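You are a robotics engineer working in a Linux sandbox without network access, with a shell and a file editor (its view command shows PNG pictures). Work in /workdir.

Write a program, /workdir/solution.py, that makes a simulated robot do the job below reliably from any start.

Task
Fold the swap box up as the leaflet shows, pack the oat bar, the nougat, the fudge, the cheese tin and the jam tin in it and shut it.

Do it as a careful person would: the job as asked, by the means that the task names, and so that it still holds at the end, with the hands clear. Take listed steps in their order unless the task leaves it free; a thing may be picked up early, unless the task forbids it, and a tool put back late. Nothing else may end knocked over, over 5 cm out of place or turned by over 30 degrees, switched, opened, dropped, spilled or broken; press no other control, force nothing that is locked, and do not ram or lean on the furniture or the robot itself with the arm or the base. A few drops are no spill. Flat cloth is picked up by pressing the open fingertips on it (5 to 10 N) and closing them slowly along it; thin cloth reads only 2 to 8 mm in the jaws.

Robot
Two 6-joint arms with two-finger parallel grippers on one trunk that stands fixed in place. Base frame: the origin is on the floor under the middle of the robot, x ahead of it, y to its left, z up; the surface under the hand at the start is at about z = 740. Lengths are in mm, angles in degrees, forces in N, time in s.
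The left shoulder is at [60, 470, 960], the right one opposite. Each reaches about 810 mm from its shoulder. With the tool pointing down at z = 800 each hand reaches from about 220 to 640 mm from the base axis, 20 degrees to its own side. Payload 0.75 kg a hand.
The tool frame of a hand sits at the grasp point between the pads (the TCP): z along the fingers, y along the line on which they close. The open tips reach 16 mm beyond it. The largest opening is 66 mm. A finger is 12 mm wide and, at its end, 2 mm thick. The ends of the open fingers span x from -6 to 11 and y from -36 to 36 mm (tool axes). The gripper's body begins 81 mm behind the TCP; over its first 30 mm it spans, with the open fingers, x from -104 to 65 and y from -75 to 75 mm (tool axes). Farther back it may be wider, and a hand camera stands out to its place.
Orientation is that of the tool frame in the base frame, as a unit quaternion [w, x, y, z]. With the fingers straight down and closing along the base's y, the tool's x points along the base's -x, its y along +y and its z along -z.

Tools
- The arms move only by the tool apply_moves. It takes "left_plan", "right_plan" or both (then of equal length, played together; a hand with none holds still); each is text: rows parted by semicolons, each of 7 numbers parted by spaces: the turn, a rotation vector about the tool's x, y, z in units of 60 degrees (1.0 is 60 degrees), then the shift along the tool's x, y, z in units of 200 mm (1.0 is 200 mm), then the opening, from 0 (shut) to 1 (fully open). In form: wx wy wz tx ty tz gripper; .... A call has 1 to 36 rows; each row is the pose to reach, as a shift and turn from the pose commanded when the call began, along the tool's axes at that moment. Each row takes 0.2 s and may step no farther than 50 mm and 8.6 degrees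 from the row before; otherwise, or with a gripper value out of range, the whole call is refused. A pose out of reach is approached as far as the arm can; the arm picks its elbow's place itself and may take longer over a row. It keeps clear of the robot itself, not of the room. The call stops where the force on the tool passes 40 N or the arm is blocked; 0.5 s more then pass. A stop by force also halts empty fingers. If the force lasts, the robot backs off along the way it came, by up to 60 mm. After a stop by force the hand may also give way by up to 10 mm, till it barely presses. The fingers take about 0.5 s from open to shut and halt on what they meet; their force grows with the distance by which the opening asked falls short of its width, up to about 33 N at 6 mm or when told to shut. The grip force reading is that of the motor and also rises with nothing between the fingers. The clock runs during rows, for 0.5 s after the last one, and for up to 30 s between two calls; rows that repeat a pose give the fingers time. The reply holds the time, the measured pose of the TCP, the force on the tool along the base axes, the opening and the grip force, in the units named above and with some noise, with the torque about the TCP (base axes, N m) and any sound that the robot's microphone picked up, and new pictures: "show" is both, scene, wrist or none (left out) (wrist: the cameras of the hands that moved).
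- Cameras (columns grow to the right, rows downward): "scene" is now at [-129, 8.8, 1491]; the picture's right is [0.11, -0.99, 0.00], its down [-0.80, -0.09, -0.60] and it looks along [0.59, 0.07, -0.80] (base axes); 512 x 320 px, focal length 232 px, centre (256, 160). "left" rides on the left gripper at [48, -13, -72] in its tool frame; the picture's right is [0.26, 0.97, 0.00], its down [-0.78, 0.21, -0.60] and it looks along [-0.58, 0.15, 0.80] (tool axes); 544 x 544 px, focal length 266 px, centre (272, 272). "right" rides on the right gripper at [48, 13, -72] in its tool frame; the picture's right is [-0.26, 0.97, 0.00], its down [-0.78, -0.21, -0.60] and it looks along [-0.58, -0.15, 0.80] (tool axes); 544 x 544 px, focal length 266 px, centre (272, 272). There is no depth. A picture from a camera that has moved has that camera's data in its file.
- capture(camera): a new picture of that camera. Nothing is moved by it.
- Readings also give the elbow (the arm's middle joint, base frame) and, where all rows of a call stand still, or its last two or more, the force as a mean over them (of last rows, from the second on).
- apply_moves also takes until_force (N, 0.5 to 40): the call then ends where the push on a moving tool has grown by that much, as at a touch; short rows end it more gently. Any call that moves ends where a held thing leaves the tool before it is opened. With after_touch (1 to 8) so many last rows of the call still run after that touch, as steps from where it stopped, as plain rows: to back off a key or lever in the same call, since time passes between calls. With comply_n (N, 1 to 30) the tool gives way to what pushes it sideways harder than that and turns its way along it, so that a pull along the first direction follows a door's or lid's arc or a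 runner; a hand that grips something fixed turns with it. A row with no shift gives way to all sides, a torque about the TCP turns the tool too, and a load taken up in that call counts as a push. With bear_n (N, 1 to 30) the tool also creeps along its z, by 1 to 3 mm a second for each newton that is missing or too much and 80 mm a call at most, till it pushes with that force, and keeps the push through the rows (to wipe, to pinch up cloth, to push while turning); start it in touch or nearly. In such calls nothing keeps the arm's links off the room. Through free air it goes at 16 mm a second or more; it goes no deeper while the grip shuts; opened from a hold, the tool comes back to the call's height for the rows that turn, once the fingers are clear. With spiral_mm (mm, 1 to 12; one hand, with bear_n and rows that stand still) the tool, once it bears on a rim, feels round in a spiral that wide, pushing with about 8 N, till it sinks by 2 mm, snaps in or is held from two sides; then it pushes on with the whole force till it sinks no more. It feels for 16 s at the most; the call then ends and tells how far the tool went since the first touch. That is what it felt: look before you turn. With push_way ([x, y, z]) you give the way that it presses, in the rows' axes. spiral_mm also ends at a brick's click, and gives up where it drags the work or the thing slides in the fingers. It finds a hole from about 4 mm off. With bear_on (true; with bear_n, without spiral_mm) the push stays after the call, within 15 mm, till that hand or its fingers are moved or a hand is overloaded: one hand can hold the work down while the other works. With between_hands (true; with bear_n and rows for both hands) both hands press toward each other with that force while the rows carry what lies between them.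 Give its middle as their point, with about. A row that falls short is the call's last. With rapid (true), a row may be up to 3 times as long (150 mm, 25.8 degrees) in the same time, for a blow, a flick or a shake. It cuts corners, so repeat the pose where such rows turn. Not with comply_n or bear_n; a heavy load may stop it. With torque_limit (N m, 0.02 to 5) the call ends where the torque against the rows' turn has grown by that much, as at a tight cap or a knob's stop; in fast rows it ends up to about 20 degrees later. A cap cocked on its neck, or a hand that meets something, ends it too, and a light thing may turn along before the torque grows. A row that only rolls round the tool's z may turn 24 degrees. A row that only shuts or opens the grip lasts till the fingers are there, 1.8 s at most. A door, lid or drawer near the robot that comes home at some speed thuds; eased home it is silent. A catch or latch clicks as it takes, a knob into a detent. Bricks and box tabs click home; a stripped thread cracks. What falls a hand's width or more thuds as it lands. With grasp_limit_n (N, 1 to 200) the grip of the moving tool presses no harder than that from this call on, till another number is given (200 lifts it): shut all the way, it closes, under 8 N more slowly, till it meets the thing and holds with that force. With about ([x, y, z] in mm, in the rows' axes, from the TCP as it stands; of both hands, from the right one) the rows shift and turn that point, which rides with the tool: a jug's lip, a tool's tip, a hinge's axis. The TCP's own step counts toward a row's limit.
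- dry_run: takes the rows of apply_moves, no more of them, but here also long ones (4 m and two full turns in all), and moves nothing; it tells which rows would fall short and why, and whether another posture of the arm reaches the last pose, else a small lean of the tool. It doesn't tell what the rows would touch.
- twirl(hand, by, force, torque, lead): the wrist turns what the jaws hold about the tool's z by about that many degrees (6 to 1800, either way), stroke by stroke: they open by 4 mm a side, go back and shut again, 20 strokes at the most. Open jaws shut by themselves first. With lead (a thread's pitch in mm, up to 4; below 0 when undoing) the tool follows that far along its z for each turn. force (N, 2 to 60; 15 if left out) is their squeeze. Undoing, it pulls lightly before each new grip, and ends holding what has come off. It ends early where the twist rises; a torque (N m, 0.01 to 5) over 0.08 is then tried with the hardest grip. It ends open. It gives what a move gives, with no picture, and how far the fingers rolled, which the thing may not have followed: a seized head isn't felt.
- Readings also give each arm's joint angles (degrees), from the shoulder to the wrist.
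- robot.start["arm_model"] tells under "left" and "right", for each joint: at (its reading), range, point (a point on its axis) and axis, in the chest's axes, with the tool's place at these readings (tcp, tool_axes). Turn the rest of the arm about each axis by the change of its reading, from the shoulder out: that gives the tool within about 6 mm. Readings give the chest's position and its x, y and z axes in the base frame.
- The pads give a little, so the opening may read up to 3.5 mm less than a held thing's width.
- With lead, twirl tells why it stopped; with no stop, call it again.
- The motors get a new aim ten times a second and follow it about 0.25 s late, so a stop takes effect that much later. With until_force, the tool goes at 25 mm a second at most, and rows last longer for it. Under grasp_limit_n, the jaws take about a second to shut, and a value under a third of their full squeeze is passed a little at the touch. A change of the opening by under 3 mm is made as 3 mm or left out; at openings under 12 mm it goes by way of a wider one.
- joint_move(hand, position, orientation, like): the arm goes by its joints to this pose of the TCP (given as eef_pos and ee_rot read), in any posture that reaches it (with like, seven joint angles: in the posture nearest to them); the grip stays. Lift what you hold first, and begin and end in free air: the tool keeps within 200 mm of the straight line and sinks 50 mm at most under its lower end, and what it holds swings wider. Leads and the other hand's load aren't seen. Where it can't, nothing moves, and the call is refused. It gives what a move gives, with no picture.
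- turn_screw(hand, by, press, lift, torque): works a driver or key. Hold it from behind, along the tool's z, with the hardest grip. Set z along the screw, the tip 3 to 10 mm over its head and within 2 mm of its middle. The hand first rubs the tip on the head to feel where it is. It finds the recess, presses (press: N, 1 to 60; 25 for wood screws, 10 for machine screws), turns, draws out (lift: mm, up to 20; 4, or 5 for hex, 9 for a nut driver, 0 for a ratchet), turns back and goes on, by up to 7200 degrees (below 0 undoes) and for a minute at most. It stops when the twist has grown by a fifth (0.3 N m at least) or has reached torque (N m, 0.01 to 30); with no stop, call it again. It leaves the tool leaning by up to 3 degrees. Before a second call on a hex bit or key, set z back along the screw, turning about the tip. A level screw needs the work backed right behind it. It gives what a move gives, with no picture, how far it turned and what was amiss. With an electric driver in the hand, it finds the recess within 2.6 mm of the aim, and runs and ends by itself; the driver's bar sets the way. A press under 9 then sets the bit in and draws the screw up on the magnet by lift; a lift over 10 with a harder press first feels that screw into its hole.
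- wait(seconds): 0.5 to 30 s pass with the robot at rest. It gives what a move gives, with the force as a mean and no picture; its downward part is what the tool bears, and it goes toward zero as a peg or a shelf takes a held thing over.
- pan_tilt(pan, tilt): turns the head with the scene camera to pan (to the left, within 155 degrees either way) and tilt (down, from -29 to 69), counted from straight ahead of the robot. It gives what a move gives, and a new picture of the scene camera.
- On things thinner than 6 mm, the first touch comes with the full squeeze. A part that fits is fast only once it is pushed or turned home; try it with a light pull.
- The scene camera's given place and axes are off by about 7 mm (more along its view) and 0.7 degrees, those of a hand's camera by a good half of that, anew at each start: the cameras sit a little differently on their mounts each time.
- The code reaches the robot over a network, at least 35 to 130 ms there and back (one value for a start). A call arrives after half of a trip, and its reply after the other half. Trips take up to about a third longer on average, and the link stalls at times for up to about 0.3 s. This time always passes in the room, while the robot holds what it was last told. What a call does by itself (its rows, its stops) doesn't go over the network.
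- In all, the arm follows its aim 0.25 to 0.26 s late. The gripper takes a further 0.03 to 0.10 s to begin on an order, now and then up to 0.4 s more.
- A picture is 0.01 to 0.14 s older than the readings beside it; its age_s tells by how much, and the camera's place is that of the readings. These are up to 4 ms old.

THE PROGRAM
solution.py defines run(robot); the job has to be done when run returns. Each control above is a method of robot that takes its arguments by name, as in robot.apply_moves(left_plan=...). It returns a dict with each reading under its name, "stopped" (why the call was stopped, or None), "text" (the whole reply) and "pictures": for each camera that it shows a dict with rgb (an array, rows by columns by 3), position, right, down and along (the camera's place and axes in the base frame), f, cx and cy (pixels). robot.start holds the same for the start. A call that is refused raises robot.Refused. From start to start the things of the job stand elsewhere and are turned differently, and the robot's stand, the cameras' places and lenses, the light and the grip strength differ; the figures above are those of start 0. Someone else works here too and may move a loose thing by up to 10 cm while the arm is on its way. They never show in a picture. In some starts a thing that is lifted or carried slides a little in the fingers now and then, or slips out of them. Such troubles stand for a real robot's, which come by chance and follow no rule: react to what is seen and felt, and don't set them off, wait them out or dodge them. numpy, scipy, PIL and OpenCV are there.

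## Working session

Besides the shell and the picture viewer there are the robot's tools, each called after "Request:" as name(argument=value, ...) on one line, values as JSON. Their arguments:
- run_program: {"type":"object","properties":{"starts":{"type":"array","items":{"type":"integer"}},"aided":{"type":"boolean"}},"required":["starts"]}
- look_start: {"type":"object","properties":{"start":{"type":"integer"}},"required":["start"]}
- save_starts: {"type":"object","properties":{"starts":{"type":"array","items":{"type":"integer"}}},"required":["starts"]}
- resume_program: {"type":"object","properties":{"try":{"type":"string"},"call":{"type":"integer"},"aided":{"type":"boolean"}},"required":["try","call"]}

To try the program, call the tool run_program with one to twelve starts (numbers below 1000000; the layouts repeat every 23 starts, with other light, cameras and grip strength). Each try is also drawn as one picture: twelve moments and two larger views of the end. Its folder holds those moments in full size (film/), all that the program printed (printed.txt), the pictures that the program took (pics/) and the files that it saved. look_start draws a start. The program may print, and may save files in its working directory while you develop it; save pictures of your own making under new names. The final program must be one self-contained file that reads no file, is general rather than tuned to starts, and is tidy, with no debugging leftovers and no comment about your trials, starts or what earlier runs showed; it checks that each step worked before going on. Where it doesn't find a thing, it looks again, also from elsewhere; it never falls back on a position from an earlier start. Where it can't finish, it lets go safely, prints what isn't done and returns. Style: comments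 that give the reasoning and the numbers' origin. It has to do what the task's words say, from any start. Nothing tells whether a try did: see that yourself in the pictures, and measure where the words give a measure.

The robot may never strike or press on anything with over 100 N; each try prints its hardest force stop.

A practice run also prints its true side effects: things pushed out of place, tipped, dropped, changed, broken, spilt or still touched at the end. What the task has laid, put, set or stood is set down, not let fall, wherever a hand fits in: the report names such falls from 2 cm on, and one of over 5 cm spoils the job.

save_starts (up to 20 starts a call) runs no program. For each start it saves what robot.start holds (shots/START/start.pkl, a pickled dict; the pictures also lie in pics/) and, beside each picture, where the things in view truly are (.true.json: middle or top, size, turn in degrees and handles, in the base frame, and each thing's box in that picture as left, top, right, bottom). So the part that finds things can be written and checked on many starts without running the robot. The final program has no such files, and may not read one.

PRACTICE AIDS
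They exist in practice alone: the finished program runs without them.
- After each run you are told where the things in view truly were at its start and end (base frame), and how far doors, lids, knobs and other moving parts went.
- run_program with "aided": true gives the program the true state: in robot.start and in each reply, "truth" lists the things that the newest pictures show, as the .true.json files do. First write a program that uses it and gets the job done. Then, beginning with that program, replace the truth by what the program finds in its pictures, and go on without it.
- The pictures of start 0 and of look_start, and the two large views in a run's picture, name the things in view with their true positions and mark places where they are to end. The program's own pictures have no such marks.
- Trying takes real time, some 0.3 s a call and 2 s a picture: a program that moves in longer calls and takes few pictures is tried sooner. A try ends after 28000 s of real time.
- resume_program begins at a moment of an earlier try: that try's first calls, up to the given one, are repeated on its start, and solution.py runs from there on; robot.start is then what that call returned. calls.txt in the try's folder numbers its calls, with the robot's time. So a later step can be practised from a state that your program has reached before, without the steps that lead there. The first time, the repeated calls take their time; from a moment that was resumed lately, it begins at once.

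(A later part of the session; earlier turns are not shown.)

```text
truly, at the start (base frame, mm): swap box middle [375.0, 21.0, 741.0], turned -6.0 degrees; oat bar middle [285.0, -239.0, 749.0], turned -89.0 degrees; swap box inside top [375.0, 23.0, 743.0], turned -6.0 degrees; nougat middle [383.0, -270.0, 749.0], turned -87.0 degrees; fudge middle [439.0, -239.0, 748.0], turned -87.0 degrees; cheese tin middle [260.0, -341.0, 749.0], turned -115.0 degrees; jam tin middle [499.0, -335.0, 749.0], turned -45.0 degrees; swap box left side middle [250.0, 34.0, 741.0], turned to 0.0 degrees (shut 90.0, open 0.0); swap box left front ear middle [238.0, -83.0, 741.0], turned to -0.0 degrees (shut 90.0, open 0.0); swap box front wall middle [363.0, -95.0, 741.0], turned to -0.0 degrees (shut 90.0, open 0.0); swap box wall top middle [360.0, -122.0, 741.0], turned to -0.0 degrees (shut 90.0, open 0.0); swap box inner wall middle [357.0, -150.0, 741.0], turned to 0.0 degrees (shut 90.0, open 0.0); swap box left back ear middle [262.0, 149.0, 741.0], turned to 0.0 degrees (shut 90.0, open 0.0); swap box back wall middle [387.0, 137.0, 741.0], turned to -0.0 degrees (shut 90.0, open 0.0); swap box right side middle [501.0, 8.0, 741.0], turned to 0.0 degrees (shut 90.0, open 0.0); swap box right front ear middle [488.0, -109.0, 741.0], turned to -0.0 degrees (shut 90.0, open 0.0)
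truly, at the end (base frame, mm): swap box middle [336.0, 50.0, 741.0], turned 3.0 degrees; oat bar middle [277.0, 81.0, 752.0], turned -87.0 degrees; swap box inside top [336.0, 52.0, 743.0], turned 3.0 degrees; nougat middle [388.0, 89.0, 752.0], turned -86.0 degrees; fudge middle [336.0, 90.0, 751.0], turned -86.0 degrees; cheese tin middle [295.0, 1.0, 752.0], turned -142.0 degrees; jam tin middle [384.0, 5.0, 752.0], turned -35.0 degrees; swap box wall top middle [341.0, -38.0, 791.0], turned to 84.4 degrees (shut 90.0, open 0.0); swap box front wall middle [341.0, -42.0, 766.0], turned to 89.4 degrees (shut 90.0, open 0.0); swap box inner wall middle [341.0, -35.0, 767.0], turned to 94.7 degrees (shut 90.0, open 0.0); swap box lid flap middle [341.0, -30.0, 764.0], turned to 85.2 degrees (shut 90.0, open 0.0); swap box lid middle [336.0, 57.0, 787.0], turned to 94.6 degrees (shut 90.0, open 0.0); swap box right side middle [437.0, 56.0, 766.0], turned to 89.9 degrees (shut 90.0, open 0.0); swap box right lid wing middle [430.0, 60.0, 768.0], turned to 96.8 degrees (shut 90.0, open 0.0); swap box left side middle [235.0, 44.0, 766.0], turned to 89.9 degrees (shut 90.0, open 0.0); swap box left lid wing middle [241.0, 49.0, 768.0], turned to 97.7 degrees (shut 90.0, open 0.0)
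truly, parts that move: swap box left side turns from 90 (shut) to 0 (open) degrees: 0 at the start, 0 to 161.5 on the way, 89.9 at the end; swap box left front ear turns from 90 (shut) to 0 (open) degrees: -0 at the start, -78.8 to 172.1 on the way, 89.6 at the end; swap box front wall turns from 90 (shut) to 0 (open) degrees: -0 at the start, -1 to 90.8 on the way, 89.4 at the end; swap box wall top turns from 90 (shut) to 0 (open) degrees: -0 at the start, -0.6 to 97.7 on the way, 84.4 at the end; swap box inner wall turns from 90 (shut) to 0 (open) degrees: 0 at the start, -0.3 to 110 on the way, 94.7 at the end; swap box left back ear turns from 90 (shut) to 0 (open) degrees: 0 at the start, -78.9 to 172 on the way, 89.4 at the end; swap box back wall turns from 90 (shut) to 0 (open) degrees: -0 at the start, -2.3 to 90.5 on the way, 87.6 at the end; swap box right side turns from 90 (shut) to 0 (open) degrees: 0 at the start, 0 to 159.9 on the way, 89.9 at the end
Backing off: the jam tin isn't in the jaws
The box is folded, packed and shut.

start 117: the program ran to its end; ended at 1322 s after 845 calls; force stops 0; side effects: none; picture: runs/099_start117/film.png
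truly, at the start (base frame, mm): swap box middle [411.0, 85.0, 741.0], turned -2.0 degrees; oat bar middle [288.0, -210.0, 749.0], turned -102.0 degrees; swap box inside top [411.0, 87.0, 743.0], turned -2.0 degrees; nougat middle [416.0, -238.0, 749.0], turned -116.0 degrees; fudge middle [504.0, -202.0, 748.0], turned -102.0 degrees; cheese tin middle [318.0, -335.0, 749.0], turned -100.0 degrees; jam tin middle [585.0, -281.0, 749.0], turned -76.0 degrees; swap box left front ear middle [281.0, -28.0, 741.0], turned to -0.0 degrees (shut 90.0, open 0.0); swap box left side middle [285.0, 89.0, 741.0], turned to 0.0 degrees (shut 90.0, open 0.0); swap box front wall middle [407.0, -31.0, 741.0], turned to -0.0 degrees (shut 90.0, open 0.0); swap box wall top middle [406.0, -59.0, 741.0], turned to -0.0 degrees (shut 90.0, open 0.0); swap box inner wall middle [405.0, -86.0, 741.0], turned to 0.0 degrees (shut 90.0, open 0.0); swap box left back ear middle [289.0, 205.0, 741.0], turned to 0.0 degrees (shut 90.0, open 0.0); napkin middle [489.0, -580.0, 758.0], its own corners [[439.0, -492.0, 746.0], [400.0, -663.0, 746.0], [579.0, -679.0, 754.0], [580.0, -508.0, 746.0]], 34% lying open; wooden tray middle [490.0, -580.0, 755.0], turned -90.0 degrees; swap box back wall middle [415.0, 201.0, 741.0], turned to -0.0 degrees (shut 90.0, open 0.0)
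truly, at the end (base frame, mm): swap box middle [330.0, 50.0, 741.0], turned 2.0 degrees; oat bar middle [270.0, 83.0, 752.0], turned -88.0 degrees; swap box inside top [330.0, 51.0, 743.0], turned 2.0 degrees; nougat middle [383.0, 89.0, 752.0], turned -88.0 degrees; fudge middle [328.0, 93.0, 751.0], turned -88.0 degrees; cheese tin middle [286.0, 6.0, 752.0], turned -99.0 degrees; jam tin middle [376.0, 10.0, 752.0], turned -75.0 degrees; swap box wall top middle [333.0, -39.0, 791.0], turned to 83.9 degrees (shut 90.0, open 0.0); swap box front wall middle [333.0, -42.0, 766.0], turned to 89.5 degrees (shut 90.0, open 0.0); swap box inner wall middle [333.0, -35.0, 767.0], turned to 96.0 degrees (shut 90.0, open 0.0); swap box lid flap middle [333.0, -31.0, 764.0], turned to 84.3 degrees (shut 90.0, open 0.0); swap box lid middle [330.0, 57.0, 787.0], turned to 94.6 degrees (shut 90.0, open 0.0); swap box right side middle [431.0, 53.0, 766.0], turned to 91.1 degrees (shut 90.0, open 0.0); swap box right lid wing middle [424.0, 57.0, 768.0], turned to 98.5 degrees (shut 90.0, open 0.0); swap box left side middle [229.0, 46.0, 766.0], turned to 90.6 degrees (shut 90.0, open 0.0); swap box left lid wing middle [236.0, 51.0, 768.0], turned to 97.9 degrees (shut 90.0, open 0.0)
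truly, parts that move: swap box left front ear turns from 90 (shut) to 0 (open) degrees: -0 at the start, -78.8 to 172 on the way, 89.6 at the end; swap box left side turns from 90 (shut) to 0 (open) degrees: 0 at the start, 0 to 161.4 on the way, 90.6 at the end; swap box front wall turns from 90 (shut) to 0 (open) degrees: -0 at the start, -0.4 to 90.8 on the way, 89.5 at the end; swap box wall top turns from 90 (shut) to 0 (open) degrees: -0 at the start, -0.7 to 98.1 on the way, 83.9 at the end; swap box inner wall turns from 90 (shut) to 0 (open) degrees: 0 at the start, -0.3 to 110.2 on the way, 96 at the end; swap box left back ear turns from 90 (shut) to 0 (open) degrees: 0 at the start, -78.9 to 172 on the way, 89.5 at the end; swap box back wall turns from 90 (shut) to 0 (open) degrees: -0 at the start, -2.3 to 90.6 on the way, 87.6 at the end; swap box right front ear turns from 90 (shut) to 0 (open) degrees: -0 at the start, -78.8 to 172 on the way, 89.6 at the end
The box is folded, packed and shut.

start 118: the program ran to its end; ended at 1281 s after 800 calls; force stops 0; side effects: none; picture: runs/099_start118/film.png
truly, at the start (base frame, mm): swap box middle [367.0, 98.0, 741.0], turned 4.0 degrees; oat bar middle [361.0, -179.0, 749.0], turned -107.0 degrees; swap box inside top [367.0, 100.0, 743.0], turned 4.0 degrees; nougat middle [462.0, -176.0, 749.0], turned -98.0 degrees; fudge middle [536.0, -118.0, 748.0], turned -63.0 degrees; cheese tin middle [328.0, -335.0, 749.0], turned -85.0 degrees; jam tin middle [451.0, -337.0, 749.0], turned -95.0 degrees; swap box left side middle [241.0, 89.0, 741.0], turned to 0.0 degrees (shut 90.0, open 0.0); swap box left front ear middle [250.0, -28.0, 741.0], turned to -0.0 degrees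 (shut 90.0, open 0.0); swap box front wall middle [375.0, -18.0, 741.0], turned to -0.0 degrees (shut 90.0, open 0.0); swap box wall top middle [377.0, -46.0, 741.0], turned to -0.0 degrees (shut 90.0, open 0.0); swap box inner wall middle [379.0, -73.0, 741.0], turned to 0.0 degrees (shut 90.0, open 0.0); swap box left back ear middle [233.0, 205.0, 741.0], turned to 0.0 degrees (shut 90.0, open 0.0); swap box back wall middle [359.0, 214.0, 741.0], turned to -0.0 degrees (shut 90.0, open 0.0); swap box right side middle [493.0, 107.0, 741.0], turned to 0.0 degrees (shut 90.0, open 0.0); swap box right front ear middle [501.0, -10.0, 741.0], turned to -0.0 degrees (shut 90.0, open 0.0)
truly, at the end (base frame, mm): swap box middle [340.0, 41.0, 741.0], turned 3.0 degrees; oat bar middle [283.0, 71.0, 752.0], turned -86.0 degrees; swap box inside top [340.0, 43.0, 743.0], turned 3.0 degrees; nougat middle [393.0, 82.0, 752.0], turned -87.0 degrees; fudge middle [338.0, 87.0, 751.0], turned -86.0 degrees; cheese tin middle [303.0, -1.0, 752.0], turned -82.0 degrees; jam tin middle [392.0, 0.0, 752.0], turned -93.0 degrees; swap box wall top middle [345.0, -47.0, 791.0], turned to 82.0 degrees (shut 90.0, open 0.0); swap box front wall middle [345.0, -51.0, 766.0], turned to 89.5 degrees (shut 90.0, open 0.0); swap box inner wall middle [345.0, -43.0, 767.0], turned to 97.1 degrees (shut 90.0, open 0.0); swap box lid flap middle [345.0, -39.0, 764.0], turned to 85.3 degrees (shut 90.0, open 0.0); swap box lid middle [339.0, 48.0, 787.0], turned to 94.4 degrees (shut 90.0, open 0.0); swap box right side middle [441.0, 47.0, 766.0], turned to 89.7 degrees (shut 90.0, open 0.0); swap box right lid wing middle [434.0, 51.0, 768.0], turned to 98.4 degrees (shut 90.0, open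 0.0); swap box left side middle [239.0, 35.0, 766.0], turned to 90.8 degrees (shut 90.0, open 0.0); swap box left lid wing middle [245.0, 40.0, 768.0], turned to 97.2 degrees (shut 90.0, open 0.0)
truly, parts that move: swap box left side turns from 90 (shut) to 0 (open) degrees: 0 at the start, 0 to 159.6 on the way, 90.8 at the end; swap box left front ear turns from 90 (shut) to 0 (open) degrees: -0 at the start, -73.7 to 172 on the way, 89.6 at the end; swap box front wall turns from 90 (shut) to 0 (open) degrees: -0 at the start, -2 to 91.5 on the way, 89.5 at the end; swap box wall top turns from 90 (shut) to 0 (open) degrees: -0 at the start, -0.8 to 98 on the way, 82 at the end; swap box inner wall turns from 90 (shut) to 0 (open) degrees: 0 at the start, -0.4 to 111.2 on the way, 97.1 at the end; swap box left back ear turns from 90 (shut) to 0 (open) degrees: 0 at the start, -73.7 to 172 on the way, 91.6 at the end; swap box back wall turns from 90 (shut) to 0 (open) degrees: -0 at the start, -2.3 to 90.6 on the way, 87.7 at the end; swap box right side turns from 90 (shut) to 0 (open) degrees: 0 at the start, 0 to 159.9 on the way, 89.7 at the end
The box is folded, packed and shut.

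start 119: the program ran to its end; ended at 1312 s after 830 calls; force stops 0; side effects: none; picture: runs/099_start119/film.png
truly, at the start (base frame, mm): swap box middle [432.0, 105.0, 741.0], turned 14.0 degrees; oat bar middle [253.0, -235.0, 749.0], turned -55.0 degrees; swap box inside top [432.0, 107.0, 743.0], turned 14.0 degrees; nougat middle [372.0, -191.0, 749.0], turned -74.0 degrees; fudge middle [449.0, -206.0, 748.0], turned -70.0 degrees; cheese tin middle [276.0, -332.0, 749.0], turned -109.0 degrees; jam tin middle [510.0, -330.0, 749.0], turned -74.0 degrees; swap box left front ear middle [339.0, -39.0, 741.0], turned to -0.0 degrees (shut 90.0, open 0.0); swap box left side middle [310.0, 75.0, 741.0], turned to 0.0 degrees (shut 90.0, open 0.0); swap box front wall middle [461.0, -7.0, 741.0], turned to -0.0 degrees (shut 90.0, open 0.0); swap box wall top middle [467.0, -34.0, 741.0], turned to -0.0 degrees (shut 90.0, open 0.0); swap box inner wall middle [474.0, -61.0, 741.0], turned to 0.0 degrees (shut 90.0, open 0.0); swap box left back ear middle [282.0, 187.0, 741.0], turned to 0.0 degrees (shut 90.0, open 0.0); swap box back wall middle [404.0, 218.0, 741.0], turned to -0.0 degrees (shut 90.0, open 0.0); swap box right front ear middle [583.0, 22.0, 741.0], turned to -0.0 degrees (shut 90.0, open 0.0); swap box right side middle [554.0, 136.0, 741.0], turned to 0.0 degrees (shut 90.0, open 0.0)
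truly, at the end (base frame, mm): swap box middle [332.0, 46.0, 741.0], turned 3.0 degrees; oat bar middle [274.0, 77.0, 752.0], turned -88.0 degrees; swap box inside top [332.0, 48.0, 743.0], turned 3.0 degrees; nougat middle [385.0, 81.0, 752.0], turned -87.0 degrees; fudge middle [333.0, 86.0, 751.0], turned -87.0 degrees; cheese tin middle [288.0, -4.0, 752.0], turned -107.0 degrees; jam tin middle [381.0, 2.0, 752.0], turned -71.0 degrees; swap box wall top middle [336.0, -42.0, 791.0], turned to 83.1 degrees (shut 90.0, open 0.0); swap box front wall middle [336.0, -46.0, 766.0], turned to 89.5 degrees (shut 90.0, open 0.0); swap box inner wall middle [336.0, -39.0, 767.0], turned to 96.0 degrees (shut 90.0, open 0.0); swap box lid flap middle [336.0, -34.0, 764.0], turned to 85.2 degrees (shut 90.0, open 0.0); swap box lid middle [332.0, 53.0, 787.0], turned to 94.5 degrees (shut 90.0, open 0.0); swap box right side middle [433.0, 51.0, 766.0], turned to 89.8 degrees (shut 90.0, open 0.0); swap box right lid wing middle [426.0, 55.0, 768.0], turned to 97.4 degrees (shut 90.0, open 0.0); swap box left side middle [231.0, 41.0, 766.0], turned to 90.3 degrees (shut 90.0, open 0.0); swap box left lid wing middle [237.0, 46.0, 768.0], turned to 97.6 degrees (shut 90.0, open 0.0)
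truly, parts that move: swap box left front ear turns from 90 (shut) to 0 (open) degrees: -0 at the start, -74 to 172 on the way, 89.6 at the end; swap box left side turns from 90 (shut) to 0 (open) degrees: 0 at the start, 0 to 159.7 on the way, 90.3 at the end; swap box front wall turns from 90 (shut) to 0 (open) degrees: -0 at the start, -2.4 to 90.7 on the way, 89.5 at the end; swap box wall top turns from 90 (shut) to 0 (open) degrees: -0 at the start, -0.5 to 97.9 on the way, 83.1 at the end; swap box inner wall turns from 90 (shut) to 0 (open) degrees: 0 at the start, -0.2 to 110.2 on the way, 96 at the end; swap box left back ear turns from 90 (shut) to 0 (open) degrees: 0 at the start, -74 to 172 on the way, 89.5 at the end; swap box back wall turns from 90 (shut) to 0 (open) degrees: -0 at the start, -2.3 to 90.5 on the way, 87.6 at the end; swap box right front ear turns from 90 (shut) to 0 (open) degrees: -0 at the start, -78.9 to 172 on the way, 89.6 at the end
The box is folded, packed and shut.

start 120: the program ran to its end; ended at 1318 s after 836 calls; force stops 1, the hardest at 40 N; side effects: none; picture: runs/099_start120/film.png
truly, at the start (base frame, mm): swap box middle [319.0, 101.0, 741.0], turned 7.0 degrees; oat bar middle [302.0, -193.0, 749.0], turned -68.0 degrees; swap box inside top [319.0, 103.0, 743.0], turned 7.0 degrees; nougat middle [382.0, -195.0, 749.0], turned -113.0 degrees; fudge middle [504.0, -124.0, 748.0], turned -54.0 degrees; cheese tin middle [357.0, -323.0, 749.0], turned -102.0 degrees; jam tin middle [459.0, -329.0, 749.0], turned -96.0 degrees; swap box left side middle [194.0, 86.0, 741.0], turned to 0.0 degrees (shut 90.0, open 0.0); swap box front wall middle [333.0, -14.0, 741.0], turned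 to -0.0 degrees (shut 90.0, open 0.0); swap box left front ear middle [208.0, -31.0, 741.0], turned to -0.0 degrees (shut 90.0, open 0.0); swap box wall top middle [337.0, -42.0, 741.0], turned to -0.0 degrees (shut 90.0, open 0.0); swap box inner wall middle [340.0, -69.0, 741.0], turned to -0.0 degrees (shut 90.0, open 0.0); swap box back wall middle [305.0, 216.0, 741.0], turned to -0.0 degrees (shut 90.0, open 0.0); swap box left back ear middle [180.0, 200.0, 741.0], turned to 0.0 degrees (shut 90.0, open 0.0); swap box right side middle [444.0, 116.0, 741.0], turned to 0.0 degrees (shut 90.0, open 0.0); swap box right front ear middle [459.0, 0.0, 741.0], turned to -0.0 degrees (shut 90.0, open 0.0)
truly, at the end (base frame, mm): swap box middle [343.0, 46.0, 741.0], turned 5.0 degrees; oat bar middle [284.0, 79.0, 752.0], turned -85.0 degrees; swap box inside top [343.0, 48.0, 743.0], turned 5.0 degrees; nougat middle [397.0, 86.0, 752.0], turned -85.0 degrees; fudge middle [338.0, 91.0, 751.0], turned -85.0 degrees; cheese tin middle [301.0, 0.0, 752.0], turned -97.0 degrees; jam tin middle [391.0, 6.0, 752.0], turned -92.0 degrees; swap box wall top middle [351.0, -42.0, 791.0], turned to 85.8 degrees (shut 90.0, open 0.0); swap box front wall middle [351.0, -45.0, 766.0], turned to 89.4 degrees (shut 90.0, open 0.0); swap box inner wall middle [351.0, -38.0, 767.0], turned to 93.3 degrees (shut 90.0, open 0.0); swap box lid flap middle [350.0, -33.0, 765.0], turned to 85.5 degrees (shut 90.0, open 0.0); swap box lid middle [342.0, 53.0, 788.0], turned to 94.3 degrees (shut 90.0, open 0.0); swap box right side middle [444.0, 56.0, 766.0], turned to 89.7 degrees (shut 90.0, open 0.0); swap box right lid wing middle [437.0, 59.0, 769.0], turned to 96.9 degrees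 (shut 90.0, open 0.0); swap box left side middle [242.0, 37.0, 766.0], turned to 90.1 degrees (shut 90.0, open 0.0); swap box left lid wing middle [249.0, 42.0, 769.0], turned to 100.3 degrees (shut 90.0, open 0.0)
truly, parts that move: swap box left side turns from 90 (shut) to 0 (open) degrees: 0 at the start, 0 to 160.1 on the way, 90.1 at the end; swap box front wall turns from 90 (shut) to 0 (open) degrees: -0 at the start, -0.4 to 90.8 on the way, 89.4 at the end; swap box left front ear turns from 90 (shut) to 0 (open) degrees: -0 at the start, -75.2 to 172 on the way, 89.6 at the end; swap box wall top turns from 90 (shut) to 0 (open) degrees: -0 at the start, -0.4 to 97.8 on the way, 85.8 at the end; swap box inner wall turns from 90 (shut) to 0 (open) degrees: -0 at the start, -0.1 to 108.3 on the way, 93.3 at the end; swap box back wall turns from 90 (shut) to 0 (open) degrees: -0 at the start, -2.4 to 90.6 on the way, 87.6 at the end; swap box left back ear turns from 90 (shut) to 0 (open) degrees: 0 at the start, -75.2 to 172 on the way, 89.4 at the end; swap box right side turns from 90 (shut) to 0 (open) degrees: 0 at the start, 0 to 161.4 on the way, 89.7 at the end
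The box is folded, packed and shut.

start 121: the program ran to its end; ended at 1311 s after 840 calls; force stops 0; side effects: none; picture: runs/099_start121/film.png
truly, at the start (base frame, mm): swap box middle [458.0, 55.0, 741.0], turned 7.0 degrees; oat bar middle [346.0, -203.0, 749.0], turned -112.0 degrees; swap box inside top [457.0, 57.0, 743.0], turned 7.0 degrees; nougat middle [494.0, -229.0, 749.0], turned -87.0 degrees; fudge middle [573.0, -208.0, 748.0], turned -71.0 degrees; cheese tin middle [310.0, -368.0, 749.0], turned -108.0 degrees; jam tin middle [505.0, -368.0, 749.0], turned -56.0 degrees; swap box left side middle [332.0, 40.0, 741.0], turned to 0.0 degrees (shut 90.0, open 0.0); swap box left front ear middle [346.0, -76.0, 741.0], turned to -0.0 degrees (shut 90.0, open 0.0); swap box left back ear middle [319.0, 155.0, 741.0], turned to 0.0 degrees (shut 90.0, open 0.0); swap box front wall middle [471.0, -60.0, 741.0], turned to -0.0 degrees (shut 90.0, open 0.0); swap box back wall middle [444.0, 171.0, 741.0], turned to -0.0 degrees (shut 90.0, open 0.0); swap box wall top middle [475.0, -88.0, 741.0], turned to -0.0 degrees (shut 90.0, open 0.0); swap box inner wall middle [478.0, -115.0, 741.0], turned to 0.0 degrees (shut 90.0, open 0.0); napkin middle [489.0, -630.0, 758.0], its own corners [[439.0, -542.0, 746.0], [400.0, -713.0, 746.0], [579.0, -729.0, 754.0], [580.0, -558.0, 746.0]], 34% lying open; wooden tray middle [490.0, -630.0, 755.0], turned -90.0 degrees
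truly, at the end (base frame, mm): swap box middle [334.0, 42.0, 741.0], turned 2.0 degrees; oat bar middle [277.0, 75.0, 752.0], turned -88.0 degrees; swap box inside top [334.0, 44.0, 743.0], turned 2.0 degrees; nougat middle [389.0, 84.0, 752.0], turned -88.0 degrees; fudge middle [330.0, 86.0, 751.0], turned -89.0 degrees; cheese tin middle [290.0, -3.0, 752.0], turned -107.0 degrees; jam tin middle [382.0, 2.0, 752.0], turned -55.0 degrees; swap box wall top middle [337.0, -46.0, 791.0], turned to 83.1 degrees (shut 90.0, open 0.0); swap box front wall middle [337.0, -50.0, 766.0], turned to 89.5 degrees (shut 90.0, open 0.0); swap box inner wall middle [337.0, -43.0, 767.0], turned to 96.0 degrees (shut 90.0, open 0.0); swap box lid flap middle [337.0, -38.0, 764.0], turned to 85.3 degrees (shut 90.0, open 0.0); swap box lid middle [333.0, 49.0, 787.0], turned to 94.5 degrees (shut 90.0, open 0.0); swap box right side middle [435.0, 46.0, 766.0], turned to 91.0 degrees (shut 90.0, open 0.0); swap box right lid wing middle [428.0, 50.0, 768.0], turned to 98.3 degrees (shut 90.0, open 0.0); video camera middle [430.0, 500.0, 780.0], turned -90.0 degrees; swap box left lid wing middle [240.0, 43.0, 768.0], turned to 100.4 degrees (shut 90.0, open 0.0)
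truly, parts that move: swap box left side turns from 90 (shut) to 0 (open) degrees: 0 at the start, 0 to 159.5 on the way, 90.7 at the end; swap box left front ear turns from 90 (shut) to 0 (open) degrees: -0 at the start, -73.7 to 172 on the way, 89.6 at the end; swap box left back ear turns from 90 (shut) to 0 (open) degrees: 0 at the start, -73.6 to 172 on the way, 89.5 at the end; swap box front wall turns from 90 (shut) to 0 (open) degrees: -0 at the start, -3.4 to 91 on the way, 89.5 at the end; swap box back wall turns from 90 (shut) to 0 (open) degrees: -0 at the start, -2.3 to 90.6 on the way, 87.6 at the end; swap box wall top turns from 90 (shut) to 0 (open) degrees: -0 at the start, -0.6 to 98 on the way, 83.1 at the end; swap box inner wall turns from 90 (shut) to 0 (open) degrees: 0 at the start, -0.3 to 110.5 on the way, 96 at the end; swap box right front ear turns from 90 (shut) to 0 (open) degrees: -0 at the start, -78.8 to 172 on the way, 89.6 at the end
The box is folded, packed and shut.
```

```bash
cd /workdir && cat mo.py | head -20; for s in 110 120; do echo == $s; grep -n -i "stop" runs/099_start$s/calls.txt | cut -c1-260 | head; done; head -3 runs/099_start110/calls.txt | cut -c1-200; ls runs/099_start110 runs/099_start110/film; grep -l -i "held thing left\|slip\|thud" runs/099_start*/calls.txt; for s in runs/099_start*; do echo $s $(cat $s/printed.txt | tr '\n' '|'); done
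```

```text
import sys,cv2,numpy as np,glob
# mo.py cols scale x0 y0 x1 y1 files...
c,s=int(sys.argv[1]),float(sys.argv[2]); x0,y0,x1,y1=map(int,sys.argv[3:7]); ims=[]
for f in sys.argv[7:]:
    i=cv2.resize(cv2.imread(f)[y0:y1,x0:x1],None,fx=s,fy=s,interpolation=cv2.INTER_CUBIC); cv2.putText(i,f.split('/')[1][9:]+' '+f.split('/')[-1][:-4],(3,12),0,.42,(0,0,255),1); ims.append(i)
while len(ims)%c: ims.append(ims[0]*0)
cv2.imwrite('/tmp/mo.png',np.vstack([np.hstack(ims[k:k+c]) for k in range(0,len(ims),c)]))
== 110
== 120
1 1.4 s pan_tilt
2 2.9 s apply_moves
3 5.3 s apply_moves
runs/099_start110:
calls.txt
film
film.png
pics
printed.txt
solution.py

runs/099_start110/film:
00_0s.png
01_100s.png
02_211s.png
03_381s.png
04_486s.png
05_651s.png
06_839s.png
07_913s.png
08_1005s.png
09_1083s.png
10_1246s.png
11_1367s.png
runs/099_start110 The box is folded, packed and shut.|
runs/099_start111 The box is folded, packed and shut.|
runs/099_start112 The box is folded, packed and shut.|
runs/099_start113 The box is folded, packed and shut.|
runs/099_start114 The box is folded, packed and shut.|
runs/099_start115 The box is folded, packed and shut.|
runs/099_start116 Backing off: the jam tin isn't in the jaws|The box is folded, packed and shut.|
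runs/099_start117 The box is folded, packed and shut.|
runs/099_start118 The box is folded, packed and shut.|
runs/099_start119 The box is folded, packed and shut.|
runs/099_start120 The box is folded, packed and shut.|
runs/099_start121 The box is folded, packed and shut.|
```

```bash
cd /workdir && awk '{print $4,$5,$6,$7,$8}' runs/099_start110/calls.txt | sort | uniq -c | sort -rn | head; python3 - <<'E'
import cv2,glob,numpy as np
print(cv2.imread('runs/099_start110/film.png').shape, cv2.imread('runs/099_start110/film/11_1367s.png').shape)
ims=[]
for s in range(110,122):
    f=sorted(glob.glob(f'runs/099_start{s}/film/11_*'))[0]
    i=cv2.imread(f); i=cv2.resize(i,(480,int(i.shape[0]*480/i.shape[1]))); cv2.putText(i,str(s),(5,20),0,.7,(0,0,255),2); ims.append(i)
cv2.imwrite('/tmp/mo.png',np.vstack([np.hstack(ims[k:k+4]) for k in range(0,12,4)]))
E
```

```text
    684 apply_moves    
    166 capture    
      1 wait    
      1 pan_tilt    
(1000, 1280, 3) (400, 640, 3)
```

View /tmp/mo.png

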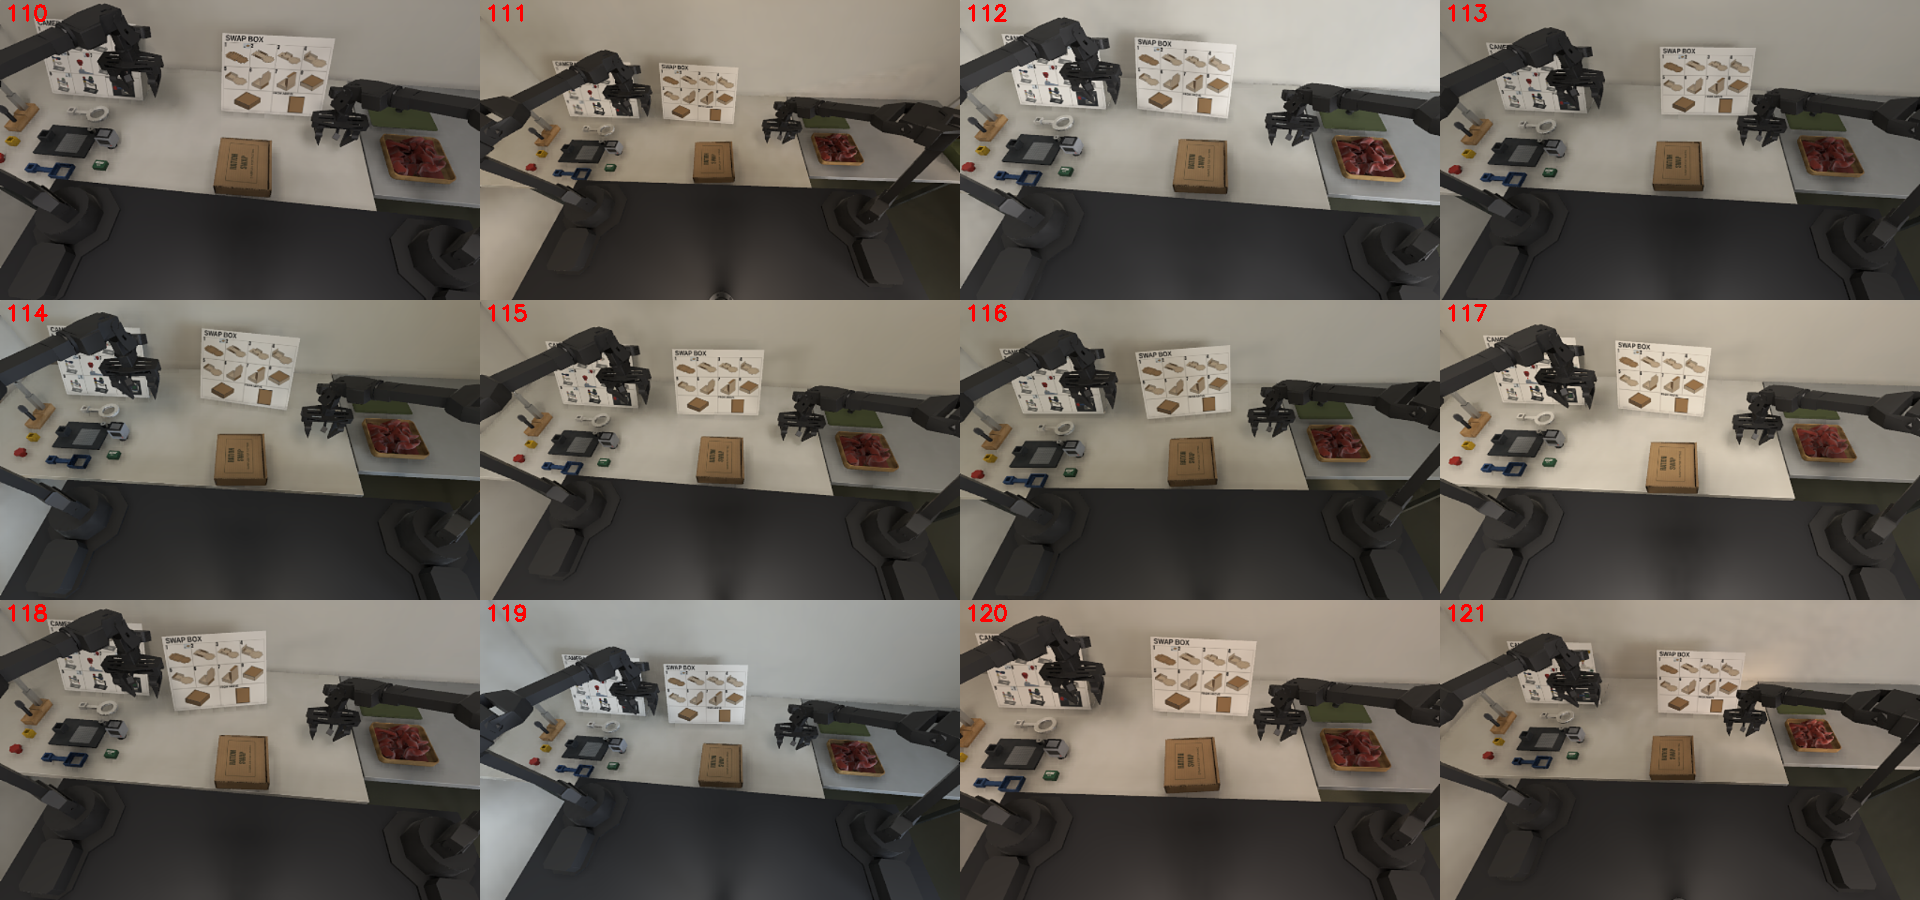

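```bash
cd /workdir && ls runs/099_start116/pics/*.png | tail -42 | xargs -n1 basename | tr '\n' ' '; grep -n "Thing(" -A1 src/p2.py | cut -c1-110 | head -20
```

```text
653_right.png 667_scene.png 668_left.png 669_right.png 677_scene.png 678_left.png 679_right.png 689_scene.png 690_left.png 691_right.png 702_scene.png 703_left.png 704_right.png 715_scene.png 716_left.png 717_right.png 727_scene.png 728_left.png 729_right.png 743_scene.png 744_left.png 745_right.png 749_right.png 753_right.png 764_right.png 769_right.png 781_right.png 786_right.png 797_right.png 802_right.png 814_right.png 820_right.png 827_scene.png 828_left.png 832_right.png 836_right.png 847_right.png 850_scene.png 851_left.png 852_right.png 914_scene.png 915_right.png 510:THINGS = [Thing("oat bar", (92, 34), (-0.08, 0.30), 5, (-57, 35), 1,
511-                [("OAT BAR", 48, 14, 5), (RATION, 61, 6, -8.5)]),
512:          Thing("nougat", (80, 32), (0.70, 0.13), 5, (57, 36), 1,
513-                [("NOUGAT", 42, 13.5, 5.5), (RATION, 53, 5.5, -7.5)]),
514:          Thing("fudge", (70, 40), (0.02, 0.06), 5, (0, 42), -1,
515-                [("FUDGE", 42, 16.5, 6.3), (RATION, 47, 5, -10)]),
516:          Thing("cheese tin", (52, 52), (0.16, 0.70), 10, (-45, -44), -1,
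517-                [("CHEESE", 19.5, 6.5, 7.8), ("SPREAD", 20, 6.5, -2.2),
--
519:          Thing("jam tin", (52, 52), (-0.02, -0.06), 10, (45, -44), -1,
520-                [("PLUM", 15, 6.5, 7.8), ("JAM", 12, 6.5, -2.2),
```

```bash
cd /workdir && P=runs/099_start116/pics; python3 mo.py 3 0.8 0 0 544 544 $P/749_right.png $P/814_right.png $P/820_right.png $P/832_right.png $P/836_right.png $P/847_right.png; sed -n 812,838p runs/099_start116/calls.txt | tr '\n' ';'
```

```text
812 1244.8 s capture;813 1246.9 s apply_moves;814 1247.6 s apply_moves;815 1247.7 s capture;816 1247.8 s capture;817 1247.8 s capture;818 1249.8 s apply_moves;819 1250.8 s apply_moves;820 1254.7 s apply_moves;821 1256.0 s apply_moves;822 1257.4 s apply_moves;823 1258.4 s apply_moves;824 1263.8 s apply_moves;825 1265.1 s apply_moves;826 1266.3 s apply_moves;827 1267.5 s apply_moves;828 1274.3 s apply_moves;829 1277.5 s apply_moves;830 1280.5 s apply_moves;831 1281.7 s apply_moves;832 1282.9 s apply_moves;833 1286.7 s apply_moves;834 1288.4 s apply_moves;835 1296.2 s apply_moves;836 1298.6 s apply_moves;837 1301.0 s apply_moves;838 1302.4 s apply_moves;
```

View /tmp/mo.png

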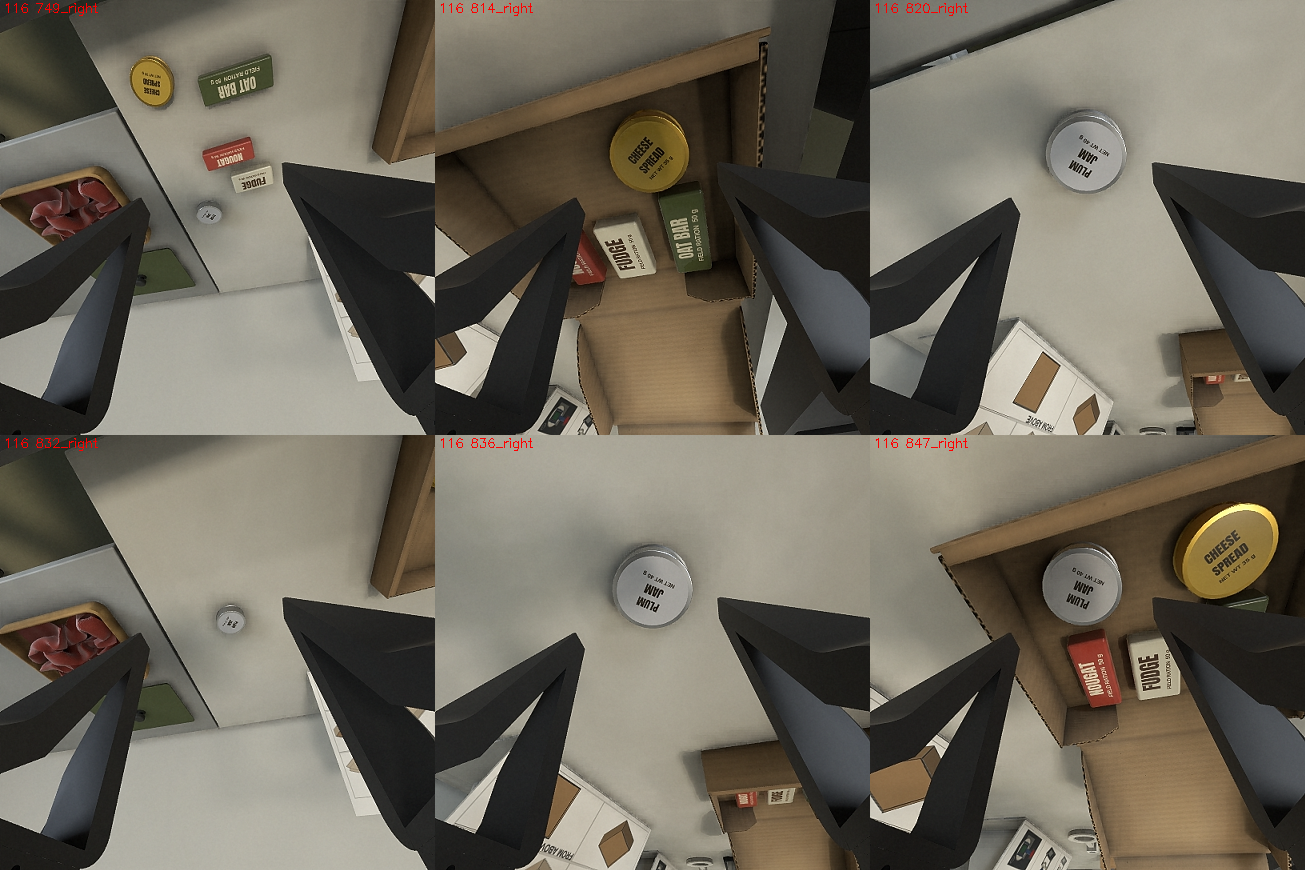

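```bash
cd /workdir && cmp solution.py runs/099_start121/solution.py && echo same; awk 'length>100' solution.py | wc -l; grep -n -i "truth\|debug\|trial\|TODO\|start [0-9]\|run [0-9]\|imwrite\|pickle\|np\.load\|np\.save\|[^_.a-z]open(" solution.py; grep -n "print(" solution.py; python3 - <<'E'
import ast,re
s=open('/workdir/solution.py').read(); t=ast.parse(s)
names=[n.name for n in ast.walk(t) if isinstance(n,(ast.FunctionDef,ast.ClassDef))]+[x.id for n in t.body if isinstance(n,ast.Assign) for y in n.targets for x in ast.walk(y) if isinstance(x,ast.Name)]
print('unused:',[n for n in set(names) if len(re.findall(r'\b'+n+r'\b',s))<2])
E
```

```text
same
0
1420:                print(f"Backing off: {trouble}")
1431:                print(f"The {arm.hand} hand stays where it is: {trouble}")
2083:            print("Not done: " + ", ".join(name.replace("_", " ") for name, *_ in steps[k:]))
2086:        print("The box is folded, packed and shut.")
unused: ['run', '__getitem__']
```

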